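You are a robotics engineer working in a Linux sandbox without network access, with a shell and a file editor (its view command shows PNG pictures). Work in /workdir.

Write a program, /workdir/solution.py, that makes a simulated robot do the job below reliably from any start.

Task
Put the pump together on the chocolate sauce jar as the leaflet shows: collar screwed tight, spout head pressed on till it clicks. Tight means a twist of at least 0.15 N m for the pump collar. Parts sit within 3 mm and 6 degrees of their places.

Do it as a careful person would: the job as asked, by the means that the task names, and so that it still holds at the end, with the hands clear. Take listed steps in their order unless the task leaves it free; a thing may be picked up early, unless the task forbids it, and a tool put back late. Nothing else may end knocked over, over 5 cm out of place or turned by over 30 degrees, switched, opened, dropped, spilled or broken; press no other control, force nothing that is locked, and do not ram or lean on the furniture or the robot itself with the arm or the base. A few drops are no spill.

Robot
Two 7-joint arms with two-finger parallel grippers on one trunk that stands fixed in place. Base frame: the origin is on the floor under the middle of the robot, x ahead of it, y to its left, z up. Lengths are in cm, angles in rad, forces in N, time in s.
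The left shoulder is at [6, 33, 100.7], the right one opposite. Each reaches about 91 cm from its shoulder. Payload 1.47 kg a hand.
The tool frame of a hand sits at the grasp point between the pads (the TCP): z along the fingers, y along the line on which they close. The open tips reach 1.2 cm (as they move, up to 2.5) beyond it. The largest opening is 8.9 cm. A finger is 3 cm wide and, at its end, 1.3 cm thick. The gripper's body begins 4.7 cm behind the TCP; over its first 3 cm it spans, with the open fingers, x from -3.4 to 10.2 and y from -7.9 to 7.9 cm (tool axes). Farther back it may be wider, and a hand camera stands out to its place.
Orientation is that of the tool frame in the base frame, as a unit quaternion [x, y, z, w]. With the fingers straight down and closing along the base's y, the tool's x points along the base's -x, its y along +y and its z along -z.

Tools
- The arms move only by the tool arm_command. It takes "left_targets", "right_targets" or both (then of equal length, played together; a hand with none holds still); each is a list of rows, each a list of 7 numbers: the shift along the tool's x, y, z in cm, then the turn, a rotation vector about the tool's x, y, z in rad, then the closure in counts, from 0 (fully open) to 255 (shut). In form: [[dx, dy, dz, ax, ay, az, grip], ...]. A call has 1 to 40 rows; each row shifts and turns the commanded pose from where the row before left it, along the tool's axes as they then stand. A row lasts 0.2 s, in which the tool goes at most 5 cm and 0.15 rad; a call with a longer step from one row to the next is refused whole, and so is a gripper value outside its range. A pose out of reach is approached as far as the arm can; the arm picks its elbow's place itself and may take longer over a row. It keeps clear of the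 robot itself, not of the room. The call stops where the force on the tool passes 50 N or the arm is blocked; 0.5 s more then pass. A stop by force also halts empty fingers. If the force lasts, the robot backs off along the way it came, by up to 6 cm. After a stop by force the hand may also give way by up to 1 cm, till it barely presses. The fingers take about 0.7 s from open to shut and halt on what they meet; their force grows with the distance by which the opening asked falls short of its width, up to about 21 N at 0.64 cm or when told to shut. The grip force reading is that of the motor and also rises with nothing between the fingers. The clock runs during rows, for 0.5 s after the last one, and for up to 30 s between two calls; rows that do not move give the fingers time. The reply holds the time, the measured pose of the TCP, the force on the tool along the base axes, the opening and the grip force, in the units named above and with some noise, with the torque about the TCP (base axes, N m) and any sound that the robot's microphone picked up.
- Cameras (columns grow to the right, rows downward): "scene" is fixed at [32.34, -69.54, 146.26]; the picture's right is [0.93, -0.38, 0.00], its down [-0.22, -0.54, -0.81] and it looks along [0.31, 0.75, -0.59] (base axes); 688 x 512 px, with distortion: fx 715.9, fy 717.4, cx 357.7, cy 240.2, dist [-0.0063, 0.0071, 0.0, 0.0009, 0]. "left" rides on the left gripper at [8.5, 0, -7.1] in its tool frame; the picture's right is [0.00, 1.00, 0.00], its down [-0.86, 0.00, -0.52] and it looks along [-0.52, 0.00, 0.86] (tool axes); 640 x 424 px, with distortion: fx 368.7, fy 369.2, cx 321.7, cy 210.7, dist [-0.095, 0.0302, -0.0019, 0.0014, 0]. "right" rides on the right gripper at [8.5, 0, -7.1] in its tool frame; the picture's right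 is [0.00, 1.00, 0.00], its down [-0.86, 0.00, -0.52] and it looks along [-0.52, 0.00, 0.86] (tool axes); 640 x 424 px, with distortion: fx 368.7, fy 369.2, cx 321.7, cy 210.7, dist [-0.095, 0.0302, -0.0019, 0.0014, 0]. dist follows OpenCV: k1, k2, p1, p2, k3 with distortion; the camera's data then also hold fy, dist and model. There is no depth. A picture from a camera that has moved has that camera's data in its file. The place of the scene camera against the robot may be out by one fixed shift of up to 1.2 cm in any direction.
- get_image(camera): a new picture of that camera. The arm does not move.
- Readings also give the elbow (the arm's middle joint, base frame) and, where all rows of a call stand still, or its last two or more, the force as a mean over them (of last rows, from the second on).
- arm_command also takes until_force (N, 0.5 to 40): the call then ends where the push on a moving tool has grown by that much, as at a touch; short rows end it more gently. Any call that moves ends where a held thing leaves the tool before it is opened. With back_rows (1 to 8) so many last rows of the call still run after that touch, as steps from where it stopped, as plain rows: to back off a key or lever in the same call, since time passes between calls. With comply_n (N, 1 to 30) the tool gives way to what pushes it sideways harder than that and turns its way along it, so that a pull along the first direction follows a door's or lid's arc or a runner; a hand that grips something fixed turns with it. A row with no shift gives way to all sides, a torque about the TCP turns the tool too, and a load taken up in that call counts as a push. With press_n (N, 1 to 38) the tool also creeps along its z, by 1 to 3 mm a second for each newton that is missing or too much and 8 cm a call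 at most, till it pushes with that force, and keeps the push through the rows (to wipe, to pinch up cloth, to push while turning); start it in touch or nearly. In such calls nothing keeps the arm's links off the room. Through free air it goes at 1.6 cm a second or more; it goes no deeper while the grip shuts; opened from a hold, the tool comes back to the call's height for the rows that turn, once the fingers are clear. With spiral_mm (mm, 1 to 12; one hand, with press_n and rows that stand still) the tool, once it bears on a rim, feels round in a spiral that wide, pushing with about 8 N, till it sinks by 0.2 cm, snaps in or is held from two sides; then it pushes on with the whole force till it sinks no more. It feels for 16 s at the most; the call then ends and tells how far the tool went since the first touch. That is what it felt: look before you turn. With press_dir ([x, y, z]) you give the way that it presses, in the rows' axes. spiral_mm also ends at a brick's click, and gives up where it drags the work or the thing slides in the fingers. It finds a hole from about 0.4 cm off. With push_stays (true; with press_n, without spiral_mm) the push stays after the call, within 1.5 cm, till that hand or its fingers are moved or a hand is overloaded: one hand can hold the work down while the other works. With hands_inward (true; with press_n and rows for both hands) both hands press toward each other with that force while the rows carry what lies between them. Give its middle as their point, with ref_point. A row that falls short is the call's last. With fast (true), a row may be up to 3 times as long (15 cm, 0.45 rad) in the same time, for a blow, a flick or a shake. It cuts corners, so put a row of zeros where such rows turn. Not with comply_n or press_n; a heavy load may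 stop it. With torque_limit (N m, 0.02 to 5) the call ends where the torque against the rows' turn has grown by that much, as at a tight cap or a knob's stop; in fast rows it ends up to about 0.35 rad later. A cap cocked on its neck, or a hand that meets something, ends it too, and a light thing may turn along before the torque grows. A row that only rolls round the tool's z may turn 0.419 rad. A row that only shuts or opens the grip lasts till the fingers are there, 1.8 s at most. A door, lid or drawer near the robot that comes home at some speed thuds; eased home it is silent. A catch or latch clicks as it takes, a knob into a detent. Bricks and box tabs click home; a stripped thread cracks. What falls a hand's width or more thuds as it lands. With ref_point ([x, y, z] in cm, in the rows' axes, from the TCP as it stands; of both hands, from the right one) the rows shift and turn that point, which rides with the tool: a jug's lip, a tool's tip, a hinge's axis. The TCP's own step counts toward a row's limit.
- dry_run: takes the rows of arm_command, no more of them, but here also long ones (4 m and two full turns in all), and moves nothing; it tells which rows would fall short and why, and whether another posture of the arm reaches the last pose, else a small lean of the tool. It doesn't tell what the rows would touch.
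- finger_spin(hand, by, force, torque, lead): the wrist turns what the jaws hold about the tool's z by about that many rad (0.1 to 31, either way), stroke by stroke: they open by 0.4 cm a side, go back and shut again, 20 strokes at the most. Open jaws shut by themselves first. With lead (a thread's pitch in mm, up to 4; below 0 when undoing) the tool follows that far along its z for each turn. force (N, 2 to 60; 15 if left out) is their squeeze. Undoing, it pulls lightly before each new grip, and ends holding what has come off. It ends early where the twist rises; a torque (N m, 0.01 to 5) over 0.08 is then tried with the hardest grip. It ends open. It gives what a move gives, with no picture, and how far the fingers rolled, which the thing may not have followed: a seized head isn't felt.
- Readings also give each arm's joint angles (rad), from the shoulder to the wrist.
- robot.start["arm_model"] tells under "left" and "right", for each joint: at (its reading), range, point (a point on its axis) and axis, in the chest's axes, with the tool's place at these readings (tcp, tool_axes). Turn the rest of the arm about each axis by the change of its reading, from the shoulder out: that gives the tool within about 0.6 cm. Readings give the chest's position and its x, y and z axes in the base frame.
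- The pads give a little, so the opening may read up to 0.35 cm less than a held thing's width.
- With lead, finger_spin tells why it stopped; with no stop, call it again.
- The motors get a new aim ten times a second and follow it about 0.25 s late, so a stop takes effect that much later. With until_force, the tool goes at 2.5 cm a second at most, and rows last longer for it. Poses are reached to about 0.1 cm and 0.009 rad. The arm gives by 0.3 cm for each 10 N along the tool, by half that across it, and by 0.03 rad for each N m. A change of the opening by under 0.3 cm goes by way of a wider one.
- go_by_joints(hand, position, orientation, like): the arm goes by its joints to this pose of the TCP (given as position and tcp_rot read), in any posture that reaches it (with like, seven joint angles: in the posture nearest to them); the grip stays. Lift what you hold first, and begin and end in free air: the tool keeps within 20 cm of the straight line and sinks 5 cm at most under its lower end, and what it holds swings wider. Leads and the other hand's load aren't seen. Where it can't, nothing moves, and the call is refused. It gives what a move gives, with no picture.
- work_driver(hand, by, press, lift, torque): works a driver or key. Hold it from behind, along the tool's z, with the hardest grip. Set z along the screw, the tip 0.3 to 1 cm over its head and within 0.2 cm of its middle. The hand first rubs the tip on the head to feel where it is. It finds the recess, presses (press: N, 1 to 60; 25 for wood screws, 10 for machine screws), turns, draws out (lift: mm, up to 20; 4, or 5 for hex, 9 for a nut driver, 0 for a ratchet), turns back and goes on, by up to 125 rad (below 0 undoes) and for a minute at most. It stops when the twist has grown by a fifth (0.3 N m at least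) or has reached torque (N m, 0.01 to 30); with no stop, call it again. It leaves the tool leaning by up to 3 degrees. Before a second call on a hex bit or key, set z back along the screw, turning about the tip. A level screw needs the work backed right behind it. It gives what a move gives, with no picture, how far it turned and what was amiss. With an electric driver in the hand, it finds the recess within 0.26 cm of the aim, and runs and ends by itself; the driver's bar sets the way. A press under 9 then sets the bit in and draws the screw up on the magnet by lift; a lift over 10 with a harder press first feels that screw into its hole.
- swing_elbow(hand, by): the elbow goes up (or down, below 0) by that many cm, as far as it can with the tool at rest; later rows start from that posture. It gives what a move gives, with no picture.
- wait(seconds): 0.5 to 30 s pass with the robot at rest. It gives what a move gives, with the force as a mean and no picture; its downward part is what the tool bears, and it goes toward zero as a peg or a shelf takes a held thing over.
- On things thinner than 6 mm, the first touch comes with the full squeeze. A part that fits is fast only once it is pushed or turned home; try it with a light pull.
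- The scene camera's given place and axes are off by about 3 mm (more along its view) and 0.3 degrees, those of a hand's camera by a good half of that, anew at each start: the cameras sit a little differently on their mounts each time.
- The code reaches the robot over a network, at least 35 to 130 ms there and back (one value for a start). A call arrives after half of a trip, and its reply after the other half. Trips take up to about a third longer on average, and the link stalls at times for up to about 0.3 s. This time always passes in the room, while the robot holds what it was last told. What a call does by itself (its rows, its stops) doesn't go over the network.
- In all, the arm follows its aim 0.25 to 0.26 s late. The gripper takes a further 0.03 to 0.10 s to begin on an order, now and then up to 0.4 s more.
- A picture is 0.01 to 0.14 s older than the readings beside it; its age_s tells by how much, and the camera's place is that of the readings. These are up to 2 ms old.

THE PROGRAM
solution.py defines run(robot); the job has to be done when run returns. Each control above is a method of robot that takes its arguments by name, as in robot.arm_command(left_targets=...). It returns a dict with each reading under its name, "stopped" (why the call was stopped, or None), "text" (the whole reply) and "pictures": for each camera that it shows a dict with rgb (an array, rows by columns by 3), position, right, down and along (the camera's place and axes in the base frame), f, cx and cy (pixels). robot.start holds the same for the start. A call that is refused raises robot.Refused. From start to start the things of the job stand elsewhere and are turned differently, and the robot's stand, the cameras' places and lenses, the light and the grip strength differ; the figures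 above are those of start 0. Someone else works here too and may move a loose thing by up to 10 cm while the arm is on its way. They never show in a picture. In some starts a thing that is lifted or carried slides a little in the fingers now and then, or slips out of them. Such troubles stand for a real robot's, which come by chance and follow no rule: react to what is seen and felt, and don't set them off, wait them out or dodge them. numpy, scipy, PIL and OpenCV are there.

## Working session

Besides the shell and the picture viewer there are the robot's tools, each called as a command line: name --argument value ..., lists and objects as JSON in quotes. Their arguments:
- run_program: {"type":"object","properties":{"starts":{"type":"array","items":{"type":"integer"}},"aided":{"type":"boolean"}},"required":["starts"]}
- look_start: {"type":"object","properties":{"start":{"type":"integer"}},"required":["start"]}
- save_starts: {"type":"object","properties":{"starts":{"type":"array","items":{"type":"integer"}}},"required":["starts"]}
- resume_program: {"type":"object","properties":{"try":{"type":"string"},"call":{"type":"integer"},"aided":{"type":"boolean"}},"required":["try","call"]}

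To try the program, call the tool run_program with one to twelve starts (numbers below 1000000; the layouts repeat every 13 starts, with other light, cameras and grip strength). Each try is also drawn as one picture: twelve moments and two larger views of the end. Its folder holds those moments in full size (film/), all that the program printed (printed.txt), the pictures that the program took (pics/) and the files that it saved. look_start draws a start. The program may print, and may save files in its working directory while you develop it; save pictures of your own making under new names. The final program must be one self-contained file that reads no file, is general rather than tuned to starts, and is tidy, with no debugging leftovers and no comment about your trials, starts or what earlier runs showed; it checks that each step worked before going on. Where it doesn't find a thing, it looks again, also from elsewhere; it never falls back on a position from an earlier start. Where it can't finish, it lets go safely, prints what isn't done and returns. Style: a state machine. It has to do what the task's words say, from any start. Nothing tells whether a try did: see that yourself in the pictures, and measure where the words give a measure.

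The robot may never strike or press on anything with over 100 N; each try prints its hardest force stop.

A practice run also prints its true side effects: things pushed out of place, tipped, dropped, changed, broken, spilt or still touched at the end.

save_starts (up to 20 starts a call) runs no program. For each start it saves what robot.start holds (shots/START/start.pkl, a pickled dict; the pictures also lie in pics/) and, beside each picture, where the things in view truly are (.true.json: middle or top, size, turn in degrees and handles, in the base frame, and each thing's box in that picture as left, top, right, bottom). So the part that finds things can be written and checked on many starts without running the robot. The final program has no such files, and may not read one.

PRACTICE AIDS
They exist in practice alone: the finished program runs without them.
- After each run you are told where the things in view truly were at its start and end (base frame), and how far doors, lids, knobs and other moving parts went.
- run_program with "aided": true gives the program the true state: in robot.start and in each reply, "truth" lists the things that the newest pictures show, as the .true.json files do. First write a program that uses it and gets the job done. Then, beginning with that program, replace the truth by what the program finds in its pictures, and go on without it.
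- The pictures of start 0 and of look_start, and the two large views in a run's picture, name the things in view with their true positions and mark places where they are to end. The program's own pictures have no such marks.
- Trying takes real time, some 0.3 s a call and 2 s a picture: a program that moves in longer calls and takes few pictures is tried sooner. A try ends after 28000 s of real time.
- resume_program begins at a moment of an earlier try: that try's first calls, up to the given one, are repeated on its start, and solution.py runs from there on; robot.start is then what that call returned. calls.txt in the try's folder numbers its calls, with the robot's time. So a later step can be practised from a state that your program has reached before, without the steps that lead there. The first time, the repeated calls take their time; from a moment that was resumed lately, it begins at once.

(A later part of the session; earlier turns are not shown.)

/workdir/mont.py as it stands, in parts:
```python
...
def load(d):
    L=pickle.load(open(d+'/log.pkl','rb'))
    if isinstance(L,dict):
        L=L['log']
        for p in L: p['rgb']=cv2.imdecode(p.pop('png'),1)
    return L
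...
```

```bash
cd /workdir; cat src/d2_search.py
```

```text
# ---------------------------------------------------------------------------
# Finding things
# ---------------------------------------------------------------------------

LEVEL = np.eye(3)[:2]
MARGIN = 200


def find_jar(views):
    """The jar, from its shoulder: the widest round patch that is not wood. None if not seen."""
    fits = [Fit(None)]
    for view in views:
        patch = (view.colours["any"] > 0.5) & view.table & view.free
        depth = cv2.distanceTransform(patch.astype(np.uint8), cv2.DIST_L2, 5)
        for _ in range(2):
            _, radius, _, pixel = cv2.minMaxLoc(depth)
            if radius > 25:
                cv2.circle(depth, pixel, int(2 * radius), 0, -1)
                ray = view.ray(np.array(pixel))
                shoulder = view.camera.p + ray * view.focal[0] * JAR_RADIUS / radius / (ray @ view.camera.axis)
                rough = fit(JAR, Pose(shoulder - UP * JAR_SHOULDER), [view], shifts(0.6, *LEVEL) + shifts(2.0, ray))
                fits.append(fit(JAR, rough.pose, views, shifts(0.6, *LEVEL, UP)))
    best = max(fits, key=lambda one: one.support)
    return best.pose if best.good else None


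def find_label(views, jar):
    """The heading of the label's middle, from the steps in brightness at its ends. None if neither shows."""
    outward = circle(UP, np.radians(np.arange(360)))[0]
    wall = jar.p + JAR_RADIUS * outward + np.linspace(*LABEL_HEIGHTS, 24)[:, None, None] * UP
    score = np.zeros(360)
    for view in views:
        pixels = view.project(wall)
        seen = view.shows(pixels, view.free) & ((unit(view.camera.p - wall) * outward).sum(-1) > 0.25)
        light = sample(view.light, pixels)
        step = sum(np.roll(light, -k, 1) - np.roll(light, k, 1) for k in (1, 2, 3, 4)) / 4
        low, high = np.percentile(step * np.roll(seen, 4, 1) * np.roll(seen, -4, 1), [35, 65], axis=0)
        score += np.roll(np.maximum(low, 0), LABEL_HALF_ANGLE) + np.roll(np.maximum(-high, 0), -LABEL_HALF_ANGLE)
    near = score.argmax() + np.arange(-4, 5)
    return np.average(near, weights=score[near % 360] ** 2) if score.max() > 0.35 else None


def match(part, pose, view, evidence, centre, slack):
    """How well the part's silhouette fills a patch round that pixel, and the pose where it does so best."""
    middle = pose.apply(part.middle)
    shape = view.silhouette(part.cones_at(pose.shifted(view.at_height(centre, middle[2]) - middle)), MARGIN)
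    x, y, w, h = np.array(cv2.boundingRect(shape)) + [-6, -6, 12, 12]
    slack = min(slack, x, y, shape.shape[1] - x - w, shape.shape[0] - y - h)
    if slack < 0:
        return 0.0, pose
    inside = shape[y:y + h, x:x + w]
    around = cv2.dilate(inside, disc(5)) - inside
    kernel = (inside / inside.sum() - around / around.sum()).astype(np.float32) / 2
    scores = cv2.matchTemplate(evidence[y - slack:y + h + slack, x - slack:x + w + slack], kernel, cv2.TM_CCORR)
    _, score, _, offset = cv2.minMaxLoc(scores)
    return score, pose.shifted(view.at_height(centre + offset - slack, middle[2]) - middle)


def sightings(part, view, height, covers):
    """(Score, pose) for the ways in which the part, resting at that height, matches a patch of its colour."""
    hidden = cv2.dilate(view.silhouette(covers + cones_of(view.carried)), disc(4))
    colour, known = view.colours[part.colour], view.free & view.table & (hidden == 0)
    evidence = np.pad((2 * colour - 1) * known, MARGIN).astype(np.float32)
    patches = cv2.morphologyEx(((colour > 0.5) & known).astype(np.uint8), cv2.MORPH_OPEN, disc(2))
    _, _, stats, centres = cv2.connectedComponentsWithStats(patches)
    found = []
    for (_, _, wide, tall, area), centre in zip(stats[1:], centres[1:]):
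        if 1.5 < area / view.scale(view.at_height(centre, height + 2)) ** 2 < 130:
            for rest in part.rests:
                ways = [match(part, Pose(UP * height, yaw(turn)) @ rest, view, evidence, centre, max(wide, tall) // 2 + 4)
                        for turn in range(0, 360, 360 if part.looks_round(rest) else 12)]
                found.append(max(ways, key=lambda way: way[0]))
    return found


class Bench:
    """What is known of the things: the jar, the parts fitted to it, and where the others are."""

    def __init__(self):
        self.jar = None
        self.fitted = []
        self.places = {}

    @property
    def part(self):
        """The part whose turn it is."""
        return PARTS[len(self.fitted)]

    @property
    def floor(self):
        return self.jar.p[2]

    @property
    def far_edge(self):
        return self.jar.p[0] + 21

    @property
    def poses(self):
        return {JAR: self.jar, **{part: self.jar.raised(part.seat) for part in self.fitted}, **self.places}

    def obstacles(self, *without):
        return Obstacles(self.floor, self.far_edge, [cylinder for thing, pose in self.poses.items()
                                                     if thing not in without for cylinder in thing.cylinders(pose)])

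    def see_jar(self, views):
        """Bring the jar's place up to date, and tell whether it was seen."""
        def fitted_near(place):
            guess = Pose([*place[:2], self.floor], self.jar.R)
            return fit(JAR, guess, views, shifts(0.4, *LEVEL), covers=cones_of(self.poses, JAR))

        seen = fitted_near(self.jar.p)
        if not seen.good and (elsewhere := find_jar(views)):
            seen = fitted_near(elsewhere.p)
        if seen.good:
            self.jar = seen.pose
        return seen.good

    def see_label(self, views):
        label = find_label(views, self.jar)
        if label is not None:
            self.jar = Pose(self.jar.p, yaw(label))
        return label is not None

    def see_loose(self, part, views):
        """Bring a loose part's place up to date, and tell whether it was seen."""
        expected = [self.places.pop(part)] if part in self.places else []
        covers = cones_of(self.poses)
        found = sorted((way for view in views for way in sightings(part, view, self.floor, covers)),
                       key=lambda way: -way[0])
        guesses = expected + [pose for score, pose in found if score > 0.4 and pose.p[0] < self.far_edge + 4][:8]
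        fits = [fit(part, guess, views, shifts(0.4, *LEVEL) + ([] if part.looks_round(guess) else turns(6, UP)),
                    guess.apply(part.middle), covers) for guess in guesses]
        good = [one for one in fits if one.good]
        if good:
            self.places[part] = max(good, key=lambda one: one.quality + 0.1 * bool(expected and one is fits[0])).pose
        return bool(good)

    def see_on_pump(self, part, view):
        """The part's pose if it stands on the pump, fitted or not; else None."""
        covers = cones_of(self.poses, part)
        freedoms = shifts(0.4, UP) + shifts(0.15, *(LEVEL if view.camera.axis[2] < -0.9 else [view.camera.R[:, 0]]))
        if part is HEAD:
            freedoms += turns(10, UP)
        fits = [fit(part, Pose(self.jar.p + UP * height, yaw(turn)), [view], freedoms, covers=covers)
                for height in (part.seat, part.seat + 0.9) for turn in range(0, 360, 20 if part is HEAD else 360)]
        best = max(fits, key=lambda one: one.quality)
        return best.pose if best.good and best.pose.p[2] > self.floor + part.seat - 0.6 else None

    def see_spring_in_barrel(self, view):
        return True

    def see_rod_tip(self, views):
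        guess = self.poses[PLUNGER]
        seen = fit(PLUNGER, guess, views, shifts(0.2, *LEVEL, UP) + turns(1.5, *LEVEL),
                   guess.apply(PLUNGER.middle), cones_of(self.poses, PLUNGER))
        return (seen.pose if seen.good else guess).apply(UP * PLUNGER.length)

    def see_in_hand(self, arm, views):
        """The held part in the tool frame. The pictures count the more, the more they show that it has slid."""
        tool, part = arm.pose, arm.load.part
        before, (x, y, z) = tool @ arm.load.held, tool.R.T
        freedoms = shifts(0.25, x, z) + shifts(0.06, y) + turns(3.5, y) + (turns(4, UP) if part is HEAD else [])
        fits = [fit(part, before.turned(rotation(y * np.radians(swing)), tool.apply(UP)), views, freedoms,
                    tool.apply(UP), cones_of(self.poses, part)) for swing in (0, -9, 9)]
        best = max(fits, key=lambda one: one.quality + 0.1 * (one is fits[0]))
        slide = np.linalg.norm(best.pose.p - before.p)
        share = best.good * slide ** 2 / (slide ** 2 + 0.2 ** 2)
        return tool.inverse() @ before.towards(best.pose, share)
```

```bash
cd /workdir; cat src/e_job.py
```

```text
# ---------------------------------------------------------------------------
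# Choosing how to take a part
# ---------------------------------------------------------------------------


@dataclass
class Grasp:
    cost: float
    hold: Hold
    azimuth: float
    opening: float
    arm: Arm = None

    def tool(self, part_pose):
        return part_pose @ self.hold.tool(self.azimuth)


def spout_passes(azimuth):
    """Whether the spout passes between fingers that lean this many degrees away from its heading."""
    return not 30 < abs(wrap(azimuth)) < 135


def facing(arm, bench):
    return heading(bench.jar.p - arm.model.shoulder)


def placements(arm, bench, held):
    """(Cost, turn) for the ways in which the arm can hold the part upright over the pump, the best first."""
    offsets = np.arange(-60, 61, 15)
    turns = facing(arm, bench) - held.inverse().azimuth + offsets
    costs = np.abs(offsets) / 150 + arm.strains(
        [Pose(bench.jar.p + UP * bench.part.entry, yaw(turn)) @ held.inverse() for turn in turns])
    if bench.part is HEAD:
        costs += np.abs(wrap(turns - heading(bench.jar.R[:, 0]))) / 100
    return [(costs[i], turns[i]) for i in costs.argsort() if np.isfinite(costs[i])]


def clear_grasps(bench, holds):
    """The grasps for which the hand can come straight down on the part where it is."""
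    part = bench.part
    pose, obstacles = bench.places[part], bench.obstacles(part)
    azimuths = [azimuth for azimuth in range(0, 360, 10) if part is not HEAD or spout_passes(azimuth)]
    best = {}
    for hold in holds:
        p, R = stacked([pose @ hold.tool(azimuth) for azimuth in azimuths])
        for slack, extra in ((2.2, 0.0), (1.1, 0.5)):
            opened, shut = hand_spheres(hold.width + slack), hand_spheres(hold.width)
            floor = np.minimum(*(obstacles.gap_to_floor(placed(hand, p, R)) for hand in (opened, shut)))
            gap = np.min([obstacles.gap_to_things(placed(opened, p + UP * up, R)) for up in (0, 2, 4, 7, 10)], 0)
            cost = hold.cost + extra + np.maximum(0, 1.8 - gap) + 2 * np.maximum(0, 0.4 - floor)
            for i in np.flatnonzero((floor > 0.12) & (gap > 0.3)):
                if (hold, i) not in best or cost[i] < best[hold, i].cost:
                    best[hold, i] = Grasp(cost[i], hold, azimuths[i], hold.width + slack)
    return list(best.values())


def fitting_grasps(arms, bench, failures):
    """The grasps in which an arm can both take the part and fit it, the best first."""
    pose = bench.places[bench.part]
    options, grasps = clear_grasps(bench, bench.part.holds), []
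    tools = [option.tool(pose) for option in options]
    for arm in arms if options else ():
        fitting = {}
        for option, tool, strain in zip(options, tools, arm.strains(tools)):
            kind = option.hold.tilt, option.azimuth if bench.part is HEAD else 0
            if np.isfinite(strain) and kind not in fitting:
                fitting[kind] = min(placements(arm, bench, option.tool(Pose(np.zeros(3))).inverse()), default=[np.inf])[0]
            cost = (option.cost + strain + fitting.get(kind, np.inf) + max(0, 12 - arm.side * pose.p[1]) / 40
                    + 2 * sum(tool.is_near(failure, 2, 25) for failure in failures))
            if np.isfinite(cost):
                grasps.append(replace(option, cost=cost, arm=arm))
    return sorted(grasps, key=lambda grasp: grasp.cost)


# ---------------------------------------------------------------------------
# The job
# ---------------------------------------------------------------------------

SURVEY_SPOTS = ((-16, 19, 0), (-6, 14, -15), (-20, 33, -25))  # left hand's x and y from the jar, and azimuth
FEELING_PATTERN = ((0, 0), (0.22, 0), (-0.22, 0), (0, 0.22), (0, -0.22))
LOOK_HEIGHT = 7.0
TOUCH_FORCE = 4
HOLD_DOWN_FORCE = 14  # keeps the loose jar from turning along with the collar
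CLICK_FORCE = 18
TIGHT_TORQUE = 0.22
SPOUT_TOLERANCE = 2.5
MOST_VISITS = 9
COLLAR_TURNING = Hold(43, 3.25, 0, 4.75)


class State(enum.Enum):
    SURVEY = "find the jar and the parts"
    CALIBRATE = "calibrate the cameras on the jar"
    PICK = "take it"
    CARRY = "carry it to the jar"
    ALIGN = "line it up"
    INSERT = "set it in"
    PRESS = "press it on till it clicks"
    CHECK = "see it in its place"
    SCREW = "screw it tight"
    AIM = "turn the spout to the label"
    PUT_BACK = "put it down to take it anew"
    BACK_OFF = "move freely"
    DONE = "finish"


class Stuck(Exception):
    """The job cannot go on."""


class Job:
    """The state machine. Each state is a method that returns the next state."""

    def __init__(self, robot):
        readings = dict(robot.start)
        self.arms = [Arm(robot, hand, readings) for hand in HANDS]
        self.arms[0].other, self.arms[1].other = self.arms[::-1]
        self.arm = self.arms[0]  # the arm at work
        self.bench = Bench()
        self.visits = Counter()
        self.failures = []  # tool poses of grasps that came to nothing
        self.calibrated = self.tight = False
        self.turn = self.mouth = None  # how the held part is turned over the pump, and where it is to enter

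    def run(self):
        state = State.SURVEY
        try:
            while state is not State.DONE:
                state = self.step(state)
        except Stuck as reason:
            missing = ", ".join(part.name for part in PARTS[len(self.bench.fitted):])
            print(f"Not fitted: {missing}. {reason}")
        for action in (self.put_back, *(partial(self.park, arm) for arm in self.arms)):
            try:
                action()
            except (Dropped, Blocked):
                self.back_off()

    def step(self, state):
        self.visits[state, self.bench.part] += 1
        if self.tries(state) > MOST_VISITS:
            raise Stuck(f"At the {self.bench.part.name}, could not {state.value}.")
        try:
            return getattr(self, state.name.lower())()
        except Dropped:
            return State.CHECK
        except Blocked:
            return State.BACK_OFF

    def tries(self, state):
        return self.visits[state, self.bench.part]

    # -- moving and looking ------------------------------------------------

    @property
    def middle(self):
        """The jar's foot; until the jar is found, a point at table height in front of the robot."""
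        return self.bench.jar.p if self.bench.jar else self.arm.model.shoulder * [1, 0, 1] + [66, 0, -26]

    def go(self, arm, *poses):
        unknown = Obstacles(self.middle[2] + 12, self.middle[0] + 18, [])
        return arm.travel(list(poses), self.bench.obstacles() if self.bench.jar else unknown)

    def park(self, arm):
        pose = Pose([42, arm.side * 42, self.middle[2] + 32], tool_axes(0, 30))
        if not arm.pose.is_near(pose, 2, 10):
            self.go(arm, pose)

    def view_of_pump(self, arm, azimuth, tilt, height, distance):
        """A picture centred on the pump's axis at that height, or None if the arm cannot get there."""
        R = tool_axes(azimuth, tilt)
        if not self.go(arm, Pose(self.middle + UP * height - R @ (CAMERA_PLACE + CAMERA_LOOK * distance), R)):
            return None
        arm.grip(FULL_OPENING)
        return arm.look()

    def inspect(self, tilt, height, outward, attempt):
        """A picture that shows the jar, from another side with each attempt, or None."""
        sides = [(arm, turn) for turn in (outward, outward + 20, -20) for arm in (self.arm, self.arm.other)]
        for arm, turn in sides[(attempt - 1) % len(sides):]:
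            self.park(arm.other)
            view = self.view_of_pump(arm, facing(arm, self.bench) - arm.side * turn, tilt, height, 24)
            if view and self.bench.see_jar([view]):
                return view
        return None

    def views_from_above(self, x, y, azimuth):
        views, waiting = [], [arm for arm in self.arms if not arm.load]
        for arm in waiting * 2:
            pose = Pose(self.middle + [x, arm.side * y, 31], tool_axes(arm.side * azimuth, 40))
            if arm in waiting and self.go(arm, pose):
                waiting.remove(arm)
                arm.grip(FULL_OPENING)
                views.append(arm.look())
            elif arm in waiting:
                self.park(arm.other)
        return views

    def holding(self, height, place):
        """The tool pose that holds the part upright over that place, that high above the jar's foot."""
        return Pose([*place[:2], self.bench.floor + height], yaw(self.turn)) @ self.arm.load.held.inverse()

    @property
    def held_height(self):
        return (self.arm.pose @ self.arm.load.held).p[2] - self.bench.floor

    # -- states ------------------------------------------------------------

    def survey(self):
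        """Look over the board, from one spot after another until everything is found."""
        bench, views, seen = self.bench, [], False
        if self.arm.load:
            self.park(self.arm)
        loose = [part for part in (BARREL, COLLAR, HEAD, PLUNGER, SPRING)
                 if part not in bench.fitted and not (self.arm.load and part is bench.part)]
        for spot in np.roll(SURVEY_SPOTS, 1 - self.tries(State.SURVEY), 0):
            views += self.views_from_above(*spot)
            bench.jar = bench.jar or find_jar(views)
            seen = bench.jar and bench.see_jar(views)
            if seen:
                bench.see_label(views)
                loose = [part for part in loose if not bench.see_loose(part, views)]
                if not loose:
                    break
        if not seen:
            return State.SURVEY
        if not self.calibrated:
            return State.CALIBRATE
        return State.CARRY if self.arm.load else State.CHECK if bench.part in loose else State.PICK

    def calibrate(self):
        bench, fits = self.bench, []
        for arm in self.arms[::-1]:
            self.park(arm.other)
            views = [self.view_of_pump(arm, facing(arm, bench) + turn, tilt, NECK_TOP, 21)
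                     for turn, tilt in ((-35, 45), (35, 45), (0, 75))]
            good = [one for view in views if view
                    if (one := fit(JAR, bench.jar, [view], shifts(0.5, *LEVEL, UP))).good]
            if len(good) < 2:
                return State.SURVEY
            fits += good
        floor = bench.floor
        bench.jar = calibrate(bench.jar, fits, self.arms)
        bench.places = {part: pose.raised(bench.floor - floor) for part, pose in bench.places.items()}
        self.calibrated = True
        return State.PICK

    def pick(self):
        bench, part = self.bench, self.bench.part
        if part not in bench.places:
            return State.SURVEY
        expected = bench.places[part]
        for grasp in fitting_grasps(self.arms, bench, self.failures)[:12]:
            self.park(grasp.arm.other)
            grasp.arm.grip(grasp.opening)
            if self.go(grasp.arm, grasp.tool(expected).raised(LOOK_HEIGHT), grasp.tool(expected)):
                break
        else:
            return State.SURVEY
        arm = self.arm = grasp.arm
        if not bench.see_loose(part, [arm.look()]):
            return State.SURVEY
        pose = bench.places[part]
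        if not pose.is_near(expected, 1.2, 12):
            return State.PICK

        tool = grasp.tool(pose)
        arm.reach(tool.raised(LOOK_HEIGHT - 1))
        if not arm.move(tool, step=1.0, until_force=TOUCH_FORCE + 1)["stopped"]:
            arm.settle(tool, 0.2)
            arm.grip(0)
        if arm.closure < 255 or not arm.grips(grasp.hold.width):
            self.failures.append(tool)
            arm.grip(grasp.opening)
            arm.reach(tool.raised(LOOK_HEIGHT))
            return State.SURVEY
        held = arm.pose.inverse() @ bench.places.pop(part)
        held = held.turned(rotation(np.cross(held.axis, held.axis * [1, 0, 1])), np.zeros(3))
        arm.load = Load(part, Pose(held.p * [1, 0, 1], held.R), arm.opening, arm.pose)
        arm.move(arm.aim.raised(4.5), step=1.0)
        return State.CARRY

    def carry(self):
        """Bring the part to a spot from which its hand's camera sees the pump."""
        arm, bench, entry = self.arm, self.bench, self.bench.part.entry
        jar = bench.jar.p
        for _, self.turn in placements(arm, bench, arm.load.held):
            over = self.holding(entry + 2.5, jar)
            aside = over.shifted(yaw(over.azimuth) @ [-5.5, 3.5 * arm.side, 1.5])
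            if self.go(arm, aside, over, self.holding(entry - 4, jar)):
                return State.ALIGN
            self.park(arm.other)
        return State.PUT_BACK

    def align(self):
        """Measure the pump's mouth and the held part with both cameras, a quarter turn apart."""
        arm, bench, part = self.arm, self.bench, self.bench.part
        aside = arm.look()
        bench.see_jar([aside])
        jar = bench.jar.p
        over = self.holding(part.entry + 1.2, jar)
        if np.linalg.norm(over.p - arm.pose.p) > 10:
            return State.CARRY
        arm.move(over.raised(1.3), over, still=1)
        across = []
        for turn in (90, 70, 50, 110):
            if view := self.view_of_pump(arm.other, over.azimuth + arm.side * turn, 88, part.entry, 25):
                across.append(view)
                break
        if not bench.see_jar([aside, *across]):
            return State.SURVEY
        if np.linalg.norm(bench.jar.p - jar) > 1.0:
            return State.CARRY
        arm.load.held = bench.see_in_hand(arm, [arm.look(), *across])
        self.mouth = bench.see_rod_tip([aside, *across]) if PLUNGER in bench.fitted else bench.jar.p
        return State.INSERT

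    def lower(self, place, start, enough, goal):
        """Lower the part from start to goal, feeling round the place if it stops before it is low enough."""
        arm = self.arm
        for offset in FEELING_PATTERN:
            spot = place + yaw(arm.aim.azimuth) @ [*offset, 0]
            arm.reach(self.holding(start, spot), 0.12)
            arm.move(self.holding(goal, spot), step=0.3, until_force=TOUCH_FORCE)
            if self.held_height < enough:
                return True
            arm.move(arm.aim.raised(start - self.held_height), step=0.8)
        return False

    def insert(self):
        arm, bench, part = self.arm, self.bench, self.bench.part
        start, jar = part.entry + 0.7, bench.jar.p
        if part is HEAD:
            if self.lower(self.mouth, start, part.entry - 0.3, part.seat):
                return State.PRESS
        elif part is COLLAR:
            if (self.lower(self.mouth, start, part.entry - 3.4, part.entry - 4)
                    and self.lower(jar, FLANGE_TOP + 0.6, NECK_TOP, part.seat)):
                arm.let_go()
                return State.CHECK
        else:
            heights = np.arange(part.entry, part.seat - 0.4, -0.1)
            hand = placed(hand_spheres(arm.opening), *stacked([self.holding(height, jar) for height in heights]))
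            lowest = heights[bench.obstacles().gap(hand) > 0.35].min()
            if self.lower(jar, start, min(lowest + 0.8, part.entry - 0.5), lowest):
                arm.let_go()
                return State.CHECK
        return self.withdraw()

    def withdraw(self):
        """Lift the part off the pump, to line it up again or, every third time, to take it anew."""
        arm = self.arm
        arm.move(arm.aim.raised(self.bench.part.entry + 2.5 - self.held_height), step=1.0)
        return State.CARRY if self.tries(State.INSERT) % 3 else State.PUT_BACK

    def press(self):
        arm = self.arm
        reply = arm.move(still=12, press_n=CLICK_FORCE, press_dir=(arm.pose.R.T @ -UP).tolist())
        if "snap" not in reply["text"]:
            before = arm.pose
            if not arm.move(before.raised(3.0), step=0.3, until_force=TOUCH_FORCE)["stopped"]:
                return self.withdraw()
            arm.move(before, step=0.5, until_force=TOUCH_FORCE)
        arm.let_go()
        return State.CHECK

    def check(self):
        """See whether the part is on the pump, and how well it sits."""
        bench, part = self.bench, self.bench.part
        bench.places.pop(part, None)
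        attempt = self.tries(State.CHECK)
        if part is SPRING:
            view = self.inspect(35, FLANGE_TOP - 3, 0, attempt)
            if not (view and bench.see_spring_in_barrel(view)):
                return State.SURVEY
            bench.fitted.append(part)
            return State.PICK
        view = self.inspect(75, 14, 35 if part is HEAD else 0, attempt)
        pose = view and bench.see_on_pump(part, view)
        if not pose:
            return State.SURVEY
        proud = pose.p[2] - bench.floor - part.seat
        if part is COLLAR and proud < THREAD_LENGTH + 0.5 and (proud > 0.3 or not self.tight):
            bench.places[part] = pose
            return State.SCREW
        if proud > 0.4:
            bench.places[part] = pose
            return State.PICK
        if part is HEAD:
            bench.places[part] = pose
            return State.AIM if bench.see_label([view]) else State.CHECK
        bench.fitted.append(part)
        return State.PICK

    def around(self, hold, height, azimuth):
        """The tool pose for a hold on a part that stands on the pump at that height."""
        return hold.tool(azimuth).shifted(self.bench.jar.p + UP * height)

    def approach(self, arm, hold, height, start, end):
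        """Bring the open hand round the part on the pump, able to turn it from start to end."""
        sweep = [self.around(hold, height, azimuth) for azimuth in np.linspace(start, end, 3)]
        self.park(arm.other)
        arm.grip(hold.width + 1.9)
        if not self.go(arm, sweep[0].raised(LOOK_HEIGHT), *sweep):
            return False
        self.arm = arm
        if arm.move(sweep[0], step=1.0, until_force=TOUCH_FORCE + 1)["stopped"]:
            raise Blocked("the fingers met the pump")
        return True

    def close_on(self, hold, height, azimuth):
        self.arm.settle(self.around(hold, height, azimuth), 0.2)
        self.arm.grip(0)
        if not self.arm.grips(hold.width):
            raise Blocked("the part is not between the fingers")

    def screw(self):
        """Turn the collar down by strokes: briskly while the thread runs free, then slowly, holding the jar down."""
        bench, hold = self.bench, COLLAR_TURNING
        height = bench.places[COLLAR].p[2] - bench.floor
        free = THREAD_LENGTH / THREAD_PITCH * 360 - 80 if height > COLLAR.seat + 0.6 else 0
        if not any(self.approach(arm, hold, height, facing(arm, bench) + 45, facing(arm, bench) - 45)
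                   for arm in (self.arm, self.arm.other)):
            return State.CHECK
        arm, start, stops = self.arm, facing(self.arm, bench) + 45, 0
        for stroke in range(26):
            arm.grip(hold.width + 1.9)
            arm.move(self.around(hold, height, start), still=1)
            if stroke % 3 == 0:
                bench.see_jar([arm.look()])
            self.close_on(hold, height, start)
            if free > 5:
                turn = min(free, 90)
                reply = arm.move(self.around(hold, height - turn / 360 * THREAD_PITCH, start - turn),
                                 turn=0.1, torque_limit=0.13)
                free = 0 if reply["stopped"] else free - turn
            else:
                press = {"press_n": HOLD_DOWN_FORCE, "press_dir": (arm.pose.R.T @ -UP).tolist()}
                arm.move(still=5, push_stays=True, **press)
                turn, pace = (12, 0.012) if stops else (68, 0.03)
                reply = arm.move(arm.aim.turned(yaw(-turn), arm.aim.p), turn=pace, torque_limit=TIGHT_TORQUE, **press)
                stops = stops + 1 if reply["stopped"] else 0
            height = max(COLLAR.seat, height - wrap(start - arm.pose.azimuth) / 360 * THREAD_PITCH)
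            self.tight = stops == 2
            if self.tight:
                break
        arm.let_go(LOOK_HEIGHT)
        return State.CHECK

    def aim(self):
        """Turn the head on the pump by one stroke, unless its spout points to the label's middle."""
        bench, hold = self.bench, HEAD.holds[0]
        view = self.inspect(38, HEAD.seat, 0, 1)
        pose = view and bench.see_on_pump(HEAD, view)
        if not pose:
            return State.CHECK
        bench.places[HEAD] = pose
        spout = heading(pose.R[:, 0])
        error = wrap(heading(bench.jar.R[:, 0]) - spout)
        if abs(error) < SPOUT_TOLERANCE:
            bench.fitted.append(HEAD)
            return State.DONE
        strokes = [(abs(start + error - end) + (abs(start - ahead) + abs(end - ahead)) / 8 + 6 * (arm is not self.arm),
                    arm, start, end)
                   for arm in self.arms for ahead in [facing(arm, bench)]
                   for start in ahead + np.arange(-60, 61, 5) if spout_passes(start - spout)
                   for end in [np.clip(start + error, ahead - 60, ahead + 60)] if end != start]
        for _, arm, start, end in sorted(strokes, key=lambda stroke: stroke[0])[:20]:
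            if self.approach(arm, hold, HEAD.seat, start, end):
                self.close_on(hold, HEAD.seat, start)
                arm.move(self.around(hold, HEAD.seat, end), turn=0.1, still=1, torque_limit=0.12)
                arm.let_go()
                break
        return State.AIM

    def put_back(self):
        """Set a held part down where it was taken; failing a route, where it is."""
        arm = self.arm
        if arm.load:
            self.failures.append(arm.load.taken_at)
            self.park(arm.other)
            self.go(arm, arm.load.taken_at.raised(4.5), arm.load.taken_at)
            arm.move(arm.aim.raised(arm.load.taken_at.p[2] - arm.aim.p[2] - 0.3), step=0.5, until_force=TOUCH_FORCE)
            arm.let_go()
        return State.SURVEY

    def back_off(self):
        """After a move was stopped: open a hand that has no load, and lift the hands clear."""
        for arm in self.arms:
            with suppress(Dropped, Blocked):
                if arm.closure == 255 and not arm.load:
                    arm.grip(arm.opening + 2.0)
                arm.move(arm.aim.raised(np.clip(self.middle[2] + 28 - arm.aim.p[2], 0.5, 6.0)), until_force=15)
        return State.CARRY if self.arm.load else State.CHECK if self.calibrated else State.SURVEY


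def run(robot):
    Job(robot).run()
```

```bash
cd /workdir; cat dev.py vt.py build.sh mm.py
```

```text
import pickle, time, traceback
np.set_printoptions(precision=2,suppress=True,linewidth=220)
def lean(a,b=UP): return np.degrees(np.arccos(np.clip(unit(a)@unit(b),-1,1)))
class Spy:
    """Development wrapper: logs calls and pictures."""
    def __init__(s,robot):
        s.r=robot; s.start=robot.start; s.Refused=robot.Refused; s.log=[]; s.truth={}; s.state={}; s.n=0; s.tag=''; s.see(robot.start)
    def see(s,o):
        s.state.update({k:v for k,v in o.items() if k not in('pictures','text','arm_model','truth')})
        for t in o.get('truth') or []: s.truth[t['name']]=t
    def __getattr__(s,name):
        def call(**k):
            try: o=getattr(s.r,name)(**k)
            except s.Refused as e: print('   !! refused',name,e); raise
            if name!='dry_run': s.n+=1
            s.see(o)
            extra=[l.split('; the commanded')[0] for l in o['text'].split('\n') if not l.startswith(('left_','right_','chest','clock','left joints allow','right joints allow'))]
            if name=='get_image':
                p=dict(o['pictures'][k['camera']]); p.update(tag=s.tag,cam=k['camera'],state=dict(s.state),truth=dict(s.truth),seen=[t['name'] for t in o.get('truth') or []],call=s.n); s.log.append(p)
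                inh=[]
                for h in HANDS:
                    T=Pose(s.state[h+'_position'],Rotation.from_quat(s.state[h+'_tcp_rot']).as_matrix()).inverse()
                    if s.state[h+'_gripper_force']>8: inh+=[(t['name'][-6:],T.apply(t['centre']),t['tilt']) for t in o.get('truth') or [] if t['name'][-3:] not in('ard','jar') and np.linalg.norm(T.apply(t['centre']))<5.5]
                print(f'  #{s.n} pic',len(s.log)-1,k['camera'],s.tag,*(['INHAND',*inh] if inh else []))
            elif name!='dry_run':
                h=k.get('hand') or ('left' if 'left_targets' in k else 'right')
                R=Rotation.from_quat(o[h+'_tcp_rot']).as_matrix(); opt={a:b for a,b in k.items() if a not in('left_targets','right_targets','hand','position','orientation','like','press_dir','push_stays')}
                if name[0]=='g' and np.abs(np.array(o[h+'_joint angles'])-k['like']).max()>.15: extra.append('!! other posture')
                print(f'  #{s.n} t={o["clock"]}',name[:5],h[0],len(k.get(h+'_targets',[])),opt or '',np.array(o[h+'_position']),'az %.1f tilt %.1f'%(heading(R[:,1])+90,lean(R[:,2],-UP)),'F',o[h+'_wrist_force'],'M',o[h+'_moment'],'w',o[h+'_width'],o[h+'_gripper_force'],*(['q',np.array(o[h+'_joint angles'])] if name[0]=='g' else []),*extra)
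            return o
        return call
    def save(s):
        for p in s.log: p['png']=cv2.imencode('.png',p.pop('rgb'))[1]
        pickle.dump({'log':s.log,'start':{k:v for k,v in s.start.items() if k!='pictures'}},open('log.pkl','wb'))
TN={'jar':'chocolate sauce jar','barrel':'pump barrel','spring':'pump spring','plunger':'pump plunger','collar':'pump collar','spout head':'spout head'}
SPY=None; PATH=[]
def versus(thing,pose):
    t=SPY.truth.get(TN[thing.name])
    if not t or pose is None: return ''
    c=pose.apply([2.2 if thing is HEAD else 0,0,2 if thing is SPRING else thing.length/2])
    return 'ERR %s tilt %.0f/%s yaw %.0f/%.0f'%(c-t['centre'],lean(pose.axis),t['tilt'],heading(pose.R[:,0]),wrap(t['yaw']-90))
def watch(cls,name,report):
    f=getattr(cls,name)
    def g(self,*a,**k):
        t=time.process_time(); o=f(self,*a,**k); print('  >',name,*report(self,o,*a),'cpu %.1f'%(time.process_time()-t)); return o
    setattr(cls,name,g)
watch(Bench,'see_jar',lambda b,o,*a:(o,b.jar.p,versus(JAR,b.jar)))
watch(Bench,'see_label',lambda b,o,*a:(o,'%.1f'%heading(b.jar.R[:,0]),versus(JAR,b.jar)))
watch(Bench,'see_loose',lambda b,o,p,v:(p.name,o,b.places[p].p if o else '',versus(p,b.places.get(p))))
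watch(Bench,'see_on_pump',lambda b,o,p,v:(p.name,o and 'proud %.2f'%(o.p[2]-b.floor-p.seat),versus(p,o)))
watch(Bench,'see_spring_in_barrel',lambda b,o,*a:(o,))
watch(Bench,'see_rod_tip',lambda b,o,*a:(o-b.jar.p,))
watch(Bench,'see_in_hand',lambda b,o,arm,v:('change',(arm.pose@o).p-(arm.pose@arm.load.held).p,versus(arm.load.part,arm.pose@o)))
watch(Job,'lower',lambda j,o,*a:(o,'%.2f'%j.held_height,a[1:]))
_go=Job.go
def go(self,arm,*p):
    o=_go(self,arm,*p)
    if not o: print('   !! no route',arm.hand,p[0].p,'az %.0f'%p[0].azimuth)
    return o
Job.go=go
_step=Job.step
def step(self,state):
    print('STATE',state.name,self.bench.part.name,'call',SPY.n); SPY.tag=state.name.lower(); PATH.append(state.name[:3].lower() if state is not State.PICK else 'PICK'+str(len(self.bench.fitted)))
    return _step(self,state)
Job.step=step
real_run=run
def run(robot):
    global SPY
    import io,contextlib
    SPY=spy=Spy(robot); out=io.StringIO()
    try:
        with contextlib.redirect_stdout(out):
            try: real_run(spy)
            except Exception: print(traceback.format_exc()); print('CRASH')
    finally:
        spy.save(); t=out.getvalue(); open('trace.txt','w').write(t)
        print(' '.join(PATH).replace('car ali ins che','.').replace('car ali ins pre che','.'),*[l[:150] for l in t.split('\n') if l.startswith(('Not fit','CRASH'))])
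# offline harness for the vision code
import sys,pickle,time,glob
sys.path.insert(0,'/workdir')
exec(''.join(open('/workdir/src/'+f).read() for f in('a_geometry.py','b_plan.py','c_parts.py','d_vision.py','d2_search.py')))
from mont import load,mont
np.set_printoptions(precision=2,suppress=True,linewidth=200)
TN={'barrel':'pump barrel','spring':'pump spring','plunger':'pump plunger','collar':'pump collar','spout head':'spout head'}
def true_pose(t,part):
    if part is JAR: return Pose([*t['centre'][:2],74.8],yaw(t['yaw']-90))
    R=yaw(t['yaw']-90)@rotation([0,np.radians(t['tilt']),0]) if t['tilt']>15 else yaw(t['yaw']-90)
    return Pose(np.array(t['centre'])-R@[2.2 if part is HEAD else 0,0,(2 if part is SPRING else part.length/2)],R)
class FA:
    def __init__(s,hand): s.hand=hand; s.mount_error=np.zeros(6); s.load=None
class Run:
    def __init__(s,d):
        s.d=d if '/' in str(d) else f'/workdir/runs/026_start{d}'; s.L=load(s.d); s.arms={h:FA(h) for h in HANDS}; s.arms['left'].other=s.arms['right']; s.arms['right'].other=s.arms['left']; s.c={}
    def idx(s,*tags): return [i for i,p in enumerate(s.L) if p['tag'] in tags]
    def tool(s,i,h=None):
        p=s.L[i]; h=h or p['cam']; return Pose(p['state'][h+'_position'],Rotation.from_quat(p['state'][h+'_tcp_rot']).as_matrix())
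    def view(s,i):
        if i not in s.c:
            p=s.L[i]
            for h,a in s.arms.items(): a.pose=s.tool(i,h); a.opening=p['state'][h+'_width']
            s.c[i]=View(s.arms[p['cam']],p); s.c[i].rgb=p['rgb']
        return s.c[i]
    def true(s,i,part): return true_pose(s.L[i]['truth'][TN.get(part.name,'chocolate sauce jar')],part)
def draw(view,thing,pose,covers=(),size=420,zoom=None,margin=25):
    t=Trace(view,thing,pose,covers,4); im=view.rgb.copy(); im=(255*(im/255.)**.7).astype(np.uint8); im[~view.free,2]=170
    px=t.pixels if len(t.pixels) else view.project(pose.p)[None]
    c=(px.min(0)+px.max(0))/2; z=zoom or size/((px.max(0)-px.min(0)).max()+2*margin)
    out=cv2.warpAffine(im,np.array([[z,0,size/2-z*c[0]],[0,z,size/2-z*c[1]]]),(size,size),flags=cv2.INTER_CUBIC)
    if len(t.pixels):
        f,st=t.peaks()
        for p,o,g in zip(px,t.outline,(np.abs(f)<1.6)&(st>.2)): cv2.circle(out,tuple(np.round(((p-c)*z+size/2)*8).astype(int)),8,((0,255,0) if o else (0,200,255)) if g else ((255,0,0) if o else (255,0,255)),-1,shift=3)
    return out
X,Y,Z=np.eye(3)
def shape_report(thing,items):
    """items: (view,pose,covers). Per rim: dh, dr suggested by the residuals."""
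    D={}
    for v,P,cov in items:
        t=Trace(v,thing,P,cov,5)
        if not len(t.points): continue
        f,st=t.peaks(); L=t.points; rad=np.hypot(L[:,0],L[:,1]); e=L*[1,1,0]/rad[:,None]
        d=lambda q:((v.project(P.apply(L+.01*q))-t.pixels)*t.normals).sum(1)*100
        Jh,Jr=d(UP),d(e); keys={(round(c[k][2],3),round(c[2+k],3)) for c in thing.cones for k in(0,1) if c[k][0]==0}|set(thing.bores)
        for j in range(len(L)):
            k=(round(L[j,2],3),round(rad[j],3))
            if k not in keys: k=('line',round(rad[j],3)) if any(abs(rad[j]-q[1])<1e-3 for q in keys) else None
            if k: D.setdefault(k,[]).append((Jh[j],Jr[j],f[j],st[j],t.outline[j]))
    for k,a in sorted(D.items(),key=str):
        a=np.array(a); x=np.zeros(2)
        for _ in range(8):
            w=a[:,3]/(1+(a[:,2]-a[:,:2]@x)**2); x=np.linalg.solve(a[:,:2].T@(a[:,:2]*w[:,None])+np.eye(2)*(50+len(a)*.3),a[:,:2].T@(w*a[:,2]))
        print('  ',thing.name,k,'n',len(a),'outline %.2f'%a[:,4].mean(),'strength %.2f'%a[:,3].mean(),'dh,dr',np.round(x,3),'mad %.2f'%np.median(np.abs(a[:,2]-a[:,:2]@x)))
def calibrated(s):
    r=Run(s); ii=r.idx('calib'); T=r.true(ii[0],JAR)
    fits=[fit(JAR,T,[r.view(i)],shifts(.5,X,Y,Z)) for i in ii]
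    r.jar=calibrate(T,fits,list(r.arms.values())); r.fits=fits; r.c={}; r.T=T; return r
ALL=(2,3,4,5,7,8,9,10,11,12,13)
import os
def cached(s):
    f=f'/tmp/cal_{str(s).replace("/","_")}.pkl'
    if os.path.exists(f):
        r=Run(s); r.jar,m=pickle.load(open(f,'rb')); r.jar=Pose(*r.jar)
        for h in HANDS: r.arms[h].mount_error=m[h]
        return r
    r=calibrated(s); pickle.dump(((r.jar.p,r.jar.R),{h:a.mount_error for h,a in r.arms.items()}),open(f,'wb')); return r
def nearpart(r,i):
    P=r.tool(i).p-7*UP; return min((p for p in PARTS if TN[p.name] in r.L[i]['seen']),key=lambda p:np.linalg.norm(r.L[i]['truth'][TN[p.name]]['centre']-P))

def lean(a,b=UP): return np.degrees(np.arccos(np.clip(unit(a)@unit(b),-1,1)))
cd /workdir
F="src/a_geometry.py src/b_plan.py src/c_parts.py src/d_vision.py src/d2_search.py src/e_job.py"
if [ "$1" = final ]; then cat $F > solution.py; else cat $F dev.py $1 > solution.py; fi
python3 -m py_compile solution.py; python3 -m pyflakes solution.py 2>/dev/null | head
import sys
from mont import *
# usage: mm.py out cols scale run:idx ...
out,cols,scale=sys.argv[1],int(sys.argv[2]),float(sys.argv[3]); ims=[];lab=[];C={}
for a in sys.argv[4:]:
    d,i=a.split(':'); d=d if '/' in d else 'runs/'+(d if '_' in d else '026_start'+d)
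    L=C.setdefault(d,None) or load(d); C[d]=L
    if not i.isdigit():
        t,k=(i.split('.')+['0'])[:2]; i=[j for j,p in enumerate(L) if p['tag']==t][int(k)]
    p=L[int(i)]; ims.append(p['rgb']); lab.append(f"{d[-7:]} {i} {p['cam']} {p['tag']}")
mont(ims,out,cols,scale,lab)
```

```bash
cd /workdir; cat mont.py | head -30; grep "STATE\|  >\|!!" runs/027_start14/trace.txt | cut -c1-150 | head -70; python3 mm.py v/a.png 2 1.2 027_start14:check.1 027_start6:check.1
```

```text
import pickle,sys,numpy as np,cv2
def load(d):
    L=pickle.load(open(d+'/log.pkl','rb'))
    if isinstance(L,dict):
        L=L['log']
        for p in L: p['rgb']=cv2.imdecode(p.pop('png'),1)
    return L
def mont(ims,out,cols=2,scale=1,labels=None):
    h=max(i.shape[0] for i in ims); w=max(i.shape[1] for i in ims); rows=-(-len(ims)//cols)
    W=np.zeros((rows*h,cols*w,3),np.uint8)
    for j,im in enumerate(ims):
        im=np.ascontiguousarray(im).copy()
        if labels is not None: cv2.putText(im,str(labels[j]),(4,int(14/min(scale,1))),0,0.45/min(scale,1),(0,255,0),1 if scale>.7 else 2)
        W[(j//cols)*h:(j//cols)*h+im.shape[0],(j%cols)*w:(j%cols)*w+im.shape[1]]=im
    if scale!=1: W=cv2.resize(W,None,fx=scale,fy=scale,interpolation=cv2.INTER_AREA if scale<1 else cv2.INTER_CUBIC)
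    cv2.imwrite(out,W[:,:,::-1])
if __name__=='__main__':
    L=load(sys.argv[1]); idx=list(map(int,sys.argv[3:])); n=len(idx)
    mont([L[i]['rgb'] for i in idx],sys.argv[2],cols=2 if n<=4 else 3,scale=1 if n<=4 else .7,labels=[f"{i} {L[i]['cam']} {L[i]['tag']}" for i in idx])
STATE SURVEY barrel call 0
  #7 t=14.1 go_by r 0  [ 47.42 -16.57 108.29] az 96.7 tilt 58.0 F [0.6, 0.6, 0.2] M [-0.02, -0.02, 0.01] w 8.9 0.0 q [-0.05 -0.03  0.89  1.97 -0.92  1
  > see_jar True [74.54  1.02 74.9 ] ERR [0.04 0.02 0.15] tilt 0/0 yaw 0/-180 cpu 0.2
  > see_label True -179.8 ERR [0.04 0.02 0.15] tilt 0/0 yaw -180/-180 cpu 0.0
  > see_loose barrel True [74.79 27.86 76.1 ] ERR [ 0.   -0.19  0.12] tilt 87/87 yaw 155/155 cpu 0.6
  > see_loose collar True [61.66 12.17 74.9 ] ERR [ 0.06 -0.03  0.15] tilt 0/0 yaw 0/-140 cpu 1.2
  > see_loose spout head True [ 66.19 -23.36  74.9 ] ERR [0.07 0.08 0.15] tilt 0/0 yaw -101/-101 cpu 0.8
  > see_loose plunger True [67.52 14.91 74.9 ] ERR [ 0.02 -0.09  0.15] tilt 0/0 yaw 0/-180 cpu 1.1
  > see_loose spring True [68.46 19.24 74.9 ] ERR [ 0.06 -0.06  0.1 ] tilt 0/0 yaw 0/-122 cpu 0.3
STATE CALIBRATE barrel call 13
  #40 t=61.2 go_by l 0  [ 58.94  21.56 101.99] az -51.0 tilt 33.1 F [-1.7, 0.0, -0.4] M [0.01, 0.03, -0.01] w 8.9 0.1 q [-0.1  -0.02  0.46  2.05 -0.63
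  #51 t=74.5 go_by l 0  [66.84  2.97 95.73] az -27.1 tilt 52.9 F [1.6, 0.2, 0.5] M [-0.01, 0.0, 0.0] w 8.9 0.0 q [-0.16  0.47  0.55  2.01 -0.61 -0.17 
STATE PICK barrel call 56
  > see_loose barrel True [74.67 27.99 76.03] ERR [-0.11 -0.06  0.05] tilt 87/87 yaw 155/155 cpu 0.8
STATE CARRY barrel call 68
STATE ALIGN barrel call 72
  > see_jar False [74.55  0.97 74.83] ERR [ 0.05 -0.03  0.08] tilt 0/0 yaw -180/-180 cpu 0.6
  > see_jar True [74.61  1.   74.83] ERR [ 0.11 -0.    0.08] tilt 0/0 yaw -180/-180 cpu 0.3
  > see_in_hand change [ 0.07 -0.08 -0.07] ERR [ 0.02 -0.03  0.05] tilt 0/1 yaw -25/-24 cpu 1.1
STATE INSERT barrel call 84
  > lower True 3.90 (14.6, np.float64(4.800000000000035), np.float64(4.0000000000000355)) cpu 0.0
STATE CHECK barrel call 88
  > see_jar True [74.56  1.   74.83] ERR [ 0.06 -0.    0.08] tilt 0/0 yaw -180/-180 cpu 0.2
  > see_on_pump barrel proud 0.01 ERR [ 0.07 -0.08 -0.01] tilt 0/0 yaw 0/-24 cpu 0.3
STATE PICK spring call 99
  > see_loose spring True [68.37 19.19 74.83] ERR [-0.03 -0.11  0.03] tilt 0/0 yaw 0/-121 cpu 0.3
STATE CARRY spring call 107
STATE ALIGN spring call 114
  > see_jar True [74.55  0.95 74.83] ERR [ 0.05 -0.05  0.08] tilt 0/0 yaw -180/-180 cpu 0.2
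  > see_jar True [74.56  0.95 74.83] ERR [ 0.06 -0.05  0.08] tilt 0/0 yaw -180/-180 cpu 0.4
  > see_in_hand change [-0.    0.01  0.12] ERR [ 0.08 -0.1   0.09] tilt 1/0 yaw 75/-46 cpu 0.4
STATE INSERT spring call 126
  > lower True 13.69 (15.6, 14.4, np.float64(13.700000000000005)) cpu 0.0
STATE CHECK spring call 130
  > see_jar True [74.54  0.96 74.83] ERR [ 0.04 -0.04  0.08] tilt 0/0 yaw -180/-180 cpu 0.2
  > see_spring_in_barrel True cpu 0.0
STATE PICK plunger call 141
  > see_loose plunger True [67.53 14.88 74.83] ERR [ 0.03 -0.12  0.08] tilt 0/0 yaw 0/-180 cpu 0.5
STATE CARRY plunger call 148
STATE ALIGN plunger call 149
  > see_jar True [74.53  0.97 74.83] ERR [ 0.03 -0.03  0.08] tilt 0/0 yaw -180/-180 cpu 0.2
  > see_jar True [74.54  0.98 74.83] ERR [ 0.04 -0.02  0.08] tilt 0/0 yaw -180/-180 cpu 0.3
  > see_in_hand change [-0. -0.  0.] ERR [-0.01 -0.01  0.03] tilt 0/0 yaw -25/155 cpu 0.4
STATE INSERT plunger call 161
  > lower True 11.88 (15.6, np.float64(12.400000000000013), np.float64(11.600000000000012)) cpu 0.0
STATE CHECK plunger call 165
  > see_jar True [74.54  0.98 74.83] ERR [ 0.04 -0.02  0.08] tilt 0/0 yaw -180/-180 cpu 0.2
  > see_on_pump plunger proud -0.02 ERR [-0.08 -0.05  0.05] tilt 0/0 yaw 0/155 cpu 0.2
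STATE PICK collar call 182
  #186 t=266.0 go_by l 0  [62.67  9.12 90.59] az -24.6 tilt 48.8 F [0.1, -0.2, 0.1] M [-0.01, -0.02, -0.03] w 6.97 0.1 q [-0.64  0.57  0.92  2.21 -0.6
  > see_loose collar True [61.61 12.15 74.83] ERR [ 0.01 -0.05  0.08] tilt 0/0 yaw 0/-139 cpu 0.5
STATE SURVEY collar call 194
  > see_jar True [74.54  1.03 74.83] ERR [0.04 0.03 0.08] tilt 0/0 yaw -180/-180 cpu 0.3
  > see_label True 179.8 ERR [0.04 0.03 0.08] tilt 0/0 yaw 180/-180 cpu 0.0
  > see_loose collar True [64.9   6.87 74.83] ERR [-0.   -0.03  0.08] tilt 0/0 yaw 0/-139 cpu 0.9
  > see_loose spout head True [ 66.14 -23.41  74.83] ERR [0.03 0.03 0.08] tilt 0/0 yaw -101/-101 cpu 0.6
STATE PICK collar call 203
  > see_loose collar True [64.97  6.86 74.83] ERR [ 0.07 -0.04  0.08] tilt 0/0 yaw 0/-139 cpu 0.7
STATE CARRY collar call 211
STATE ALIGN collar call 212
  > see_jar True [74.57  0.95 74.83] ERR [ 0.07 -0.05  0.08] tilt 0/0 yaw 180/-180 cpu 0.2
  > see_jar True [74.57  0.95 74.83] ERR [ 0.07 -0.05  0.08] tilt 0/0 yaw 180/-180 cpu 0.4
  > see_in_hand change [ 0.06 -0.07 -0.08] ERR [ 0.07 -0.07 -0.09] tilt 2/0 yaw -25/-163 cpu 0.7
  > see_rod_tip [ 0.04 -0.07 20.28] cpu 0.2
STATE INSERT collar call 224
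  > lower True 16.33 (21.099999999999998, 17.0, 16.4) cpu 0.0
  > lower True 13.43 (15.5, 13.9, 12.55) cpu 0.0
STATE CHECK collar call 230
  > see_jar True [74.53  0.97 74.83] ERR [ 0.03 -0.03  0.08] tilt 0/0 yaw 180/-180 cpu 0.2
  > see_on_pump collar proud 0.88 ERR [ 0.05 -0.    0.01] tilt 0/0 yaw 0/-163 cpu 0.2
```

View /workdir/v/a.png

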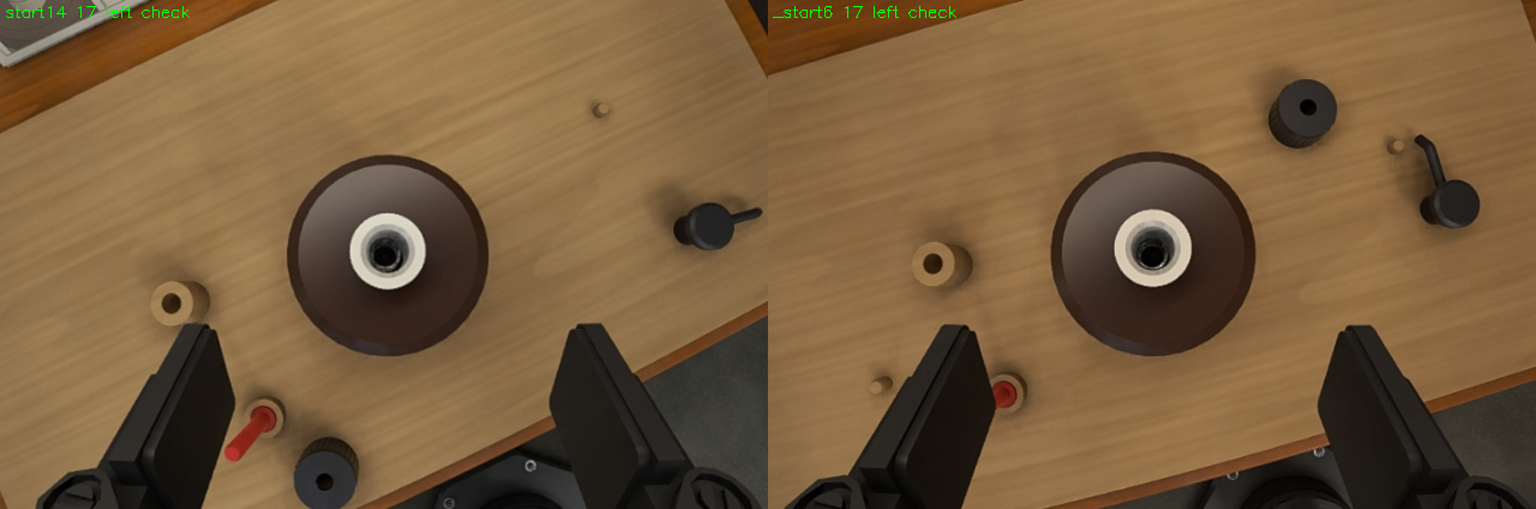

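```bash
cd /workdir; python3 - <<'E'
from mont import *
L=load('runs/026_start3'); print([(i,p['tag'],p['cam'][0]) for i,p in enumerate(L)])
E
ls runs | head -60 | tr '\n' ' '
```

```text
[(0, 'survey', 'l'), (1, 'survey', 'r'), (2, 'calib', 'l'), (3, 'calib', 'l'), (4, 'calib', 'l'), (5, 'calib', 'r'), (6, 'calib', 'r'), (7, 'calib', 'r'), (8, 'near', 'l'), (9, 'gripped', 'l'), (10, 'lifted', 'l'), (11, 'target', 'l'), (12, 'side', 'r'), (13, 'over', 'l'), (14, 'check', 'l'), (15, 'near', 'l'), (16, 'gripped', 'l'), (17, 'lifted', 'l'), (18, 'target', 'l'), (19, 'side', 'r'), (20, 'over', 'l'), (21, 'check', 'l'), (22, 'near', 'l'), (23, 'gripped', 'l'), (24, 'lifted', 'l'), (25, 'target', 'l'), (26, 'side', 'r'), (27, 'over', 'l'), (28, 'check', 'l'), (29, 'near', 'r'), (30, 'gripped', 'r'), (31, 'lifted', 'r'), (32, 'target', 'r'), (33, 'side', 'l'), (34, 'over', 'r'), (35, 'stroke', 'r'), (36, 'stroke', 'r'), (37, 'stroke', 'r'), (38, 'check', 'r'), (39, 'near', 'r'), (40, 'near', 'r'), (41, 'gripped', 'r'), (42, 'lifted', 'r'), (43, 'target', 'r'), (44, 'side', 'l'), (45, 'over', 'r'), (46, 'check', 'r'), (47, 'spout', 'r')]
002_start0 003_start0 004_start0 005_start0 006_start0 007_start0 008_start0 009_start0 010_start0 011_start0 012_start0 013_start0 014_start0 015_start0 016_start0 017_start0 018_start0 019_start0 020_start0 021_start0 022_start1 022_start10 022_start11 022_start12 022_start2 022_start3 022_start4 022_start5 022_start6 022_start7 022_start8 022_start9 023_start1 024_start1 025_start1 026_start10 026_start11 026_start12 026_start13 026_start2 026_start3 026_start4 026_start5 026_start6 026_start7 026_start8 026_start9 027_start14 027_start6 
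```

```bash
cd /workdir; python3 mm.py v/a.png 3 0.8 3:14 3:21 3:25 7:14 7:21 7:25
```

```text
(no output)
```

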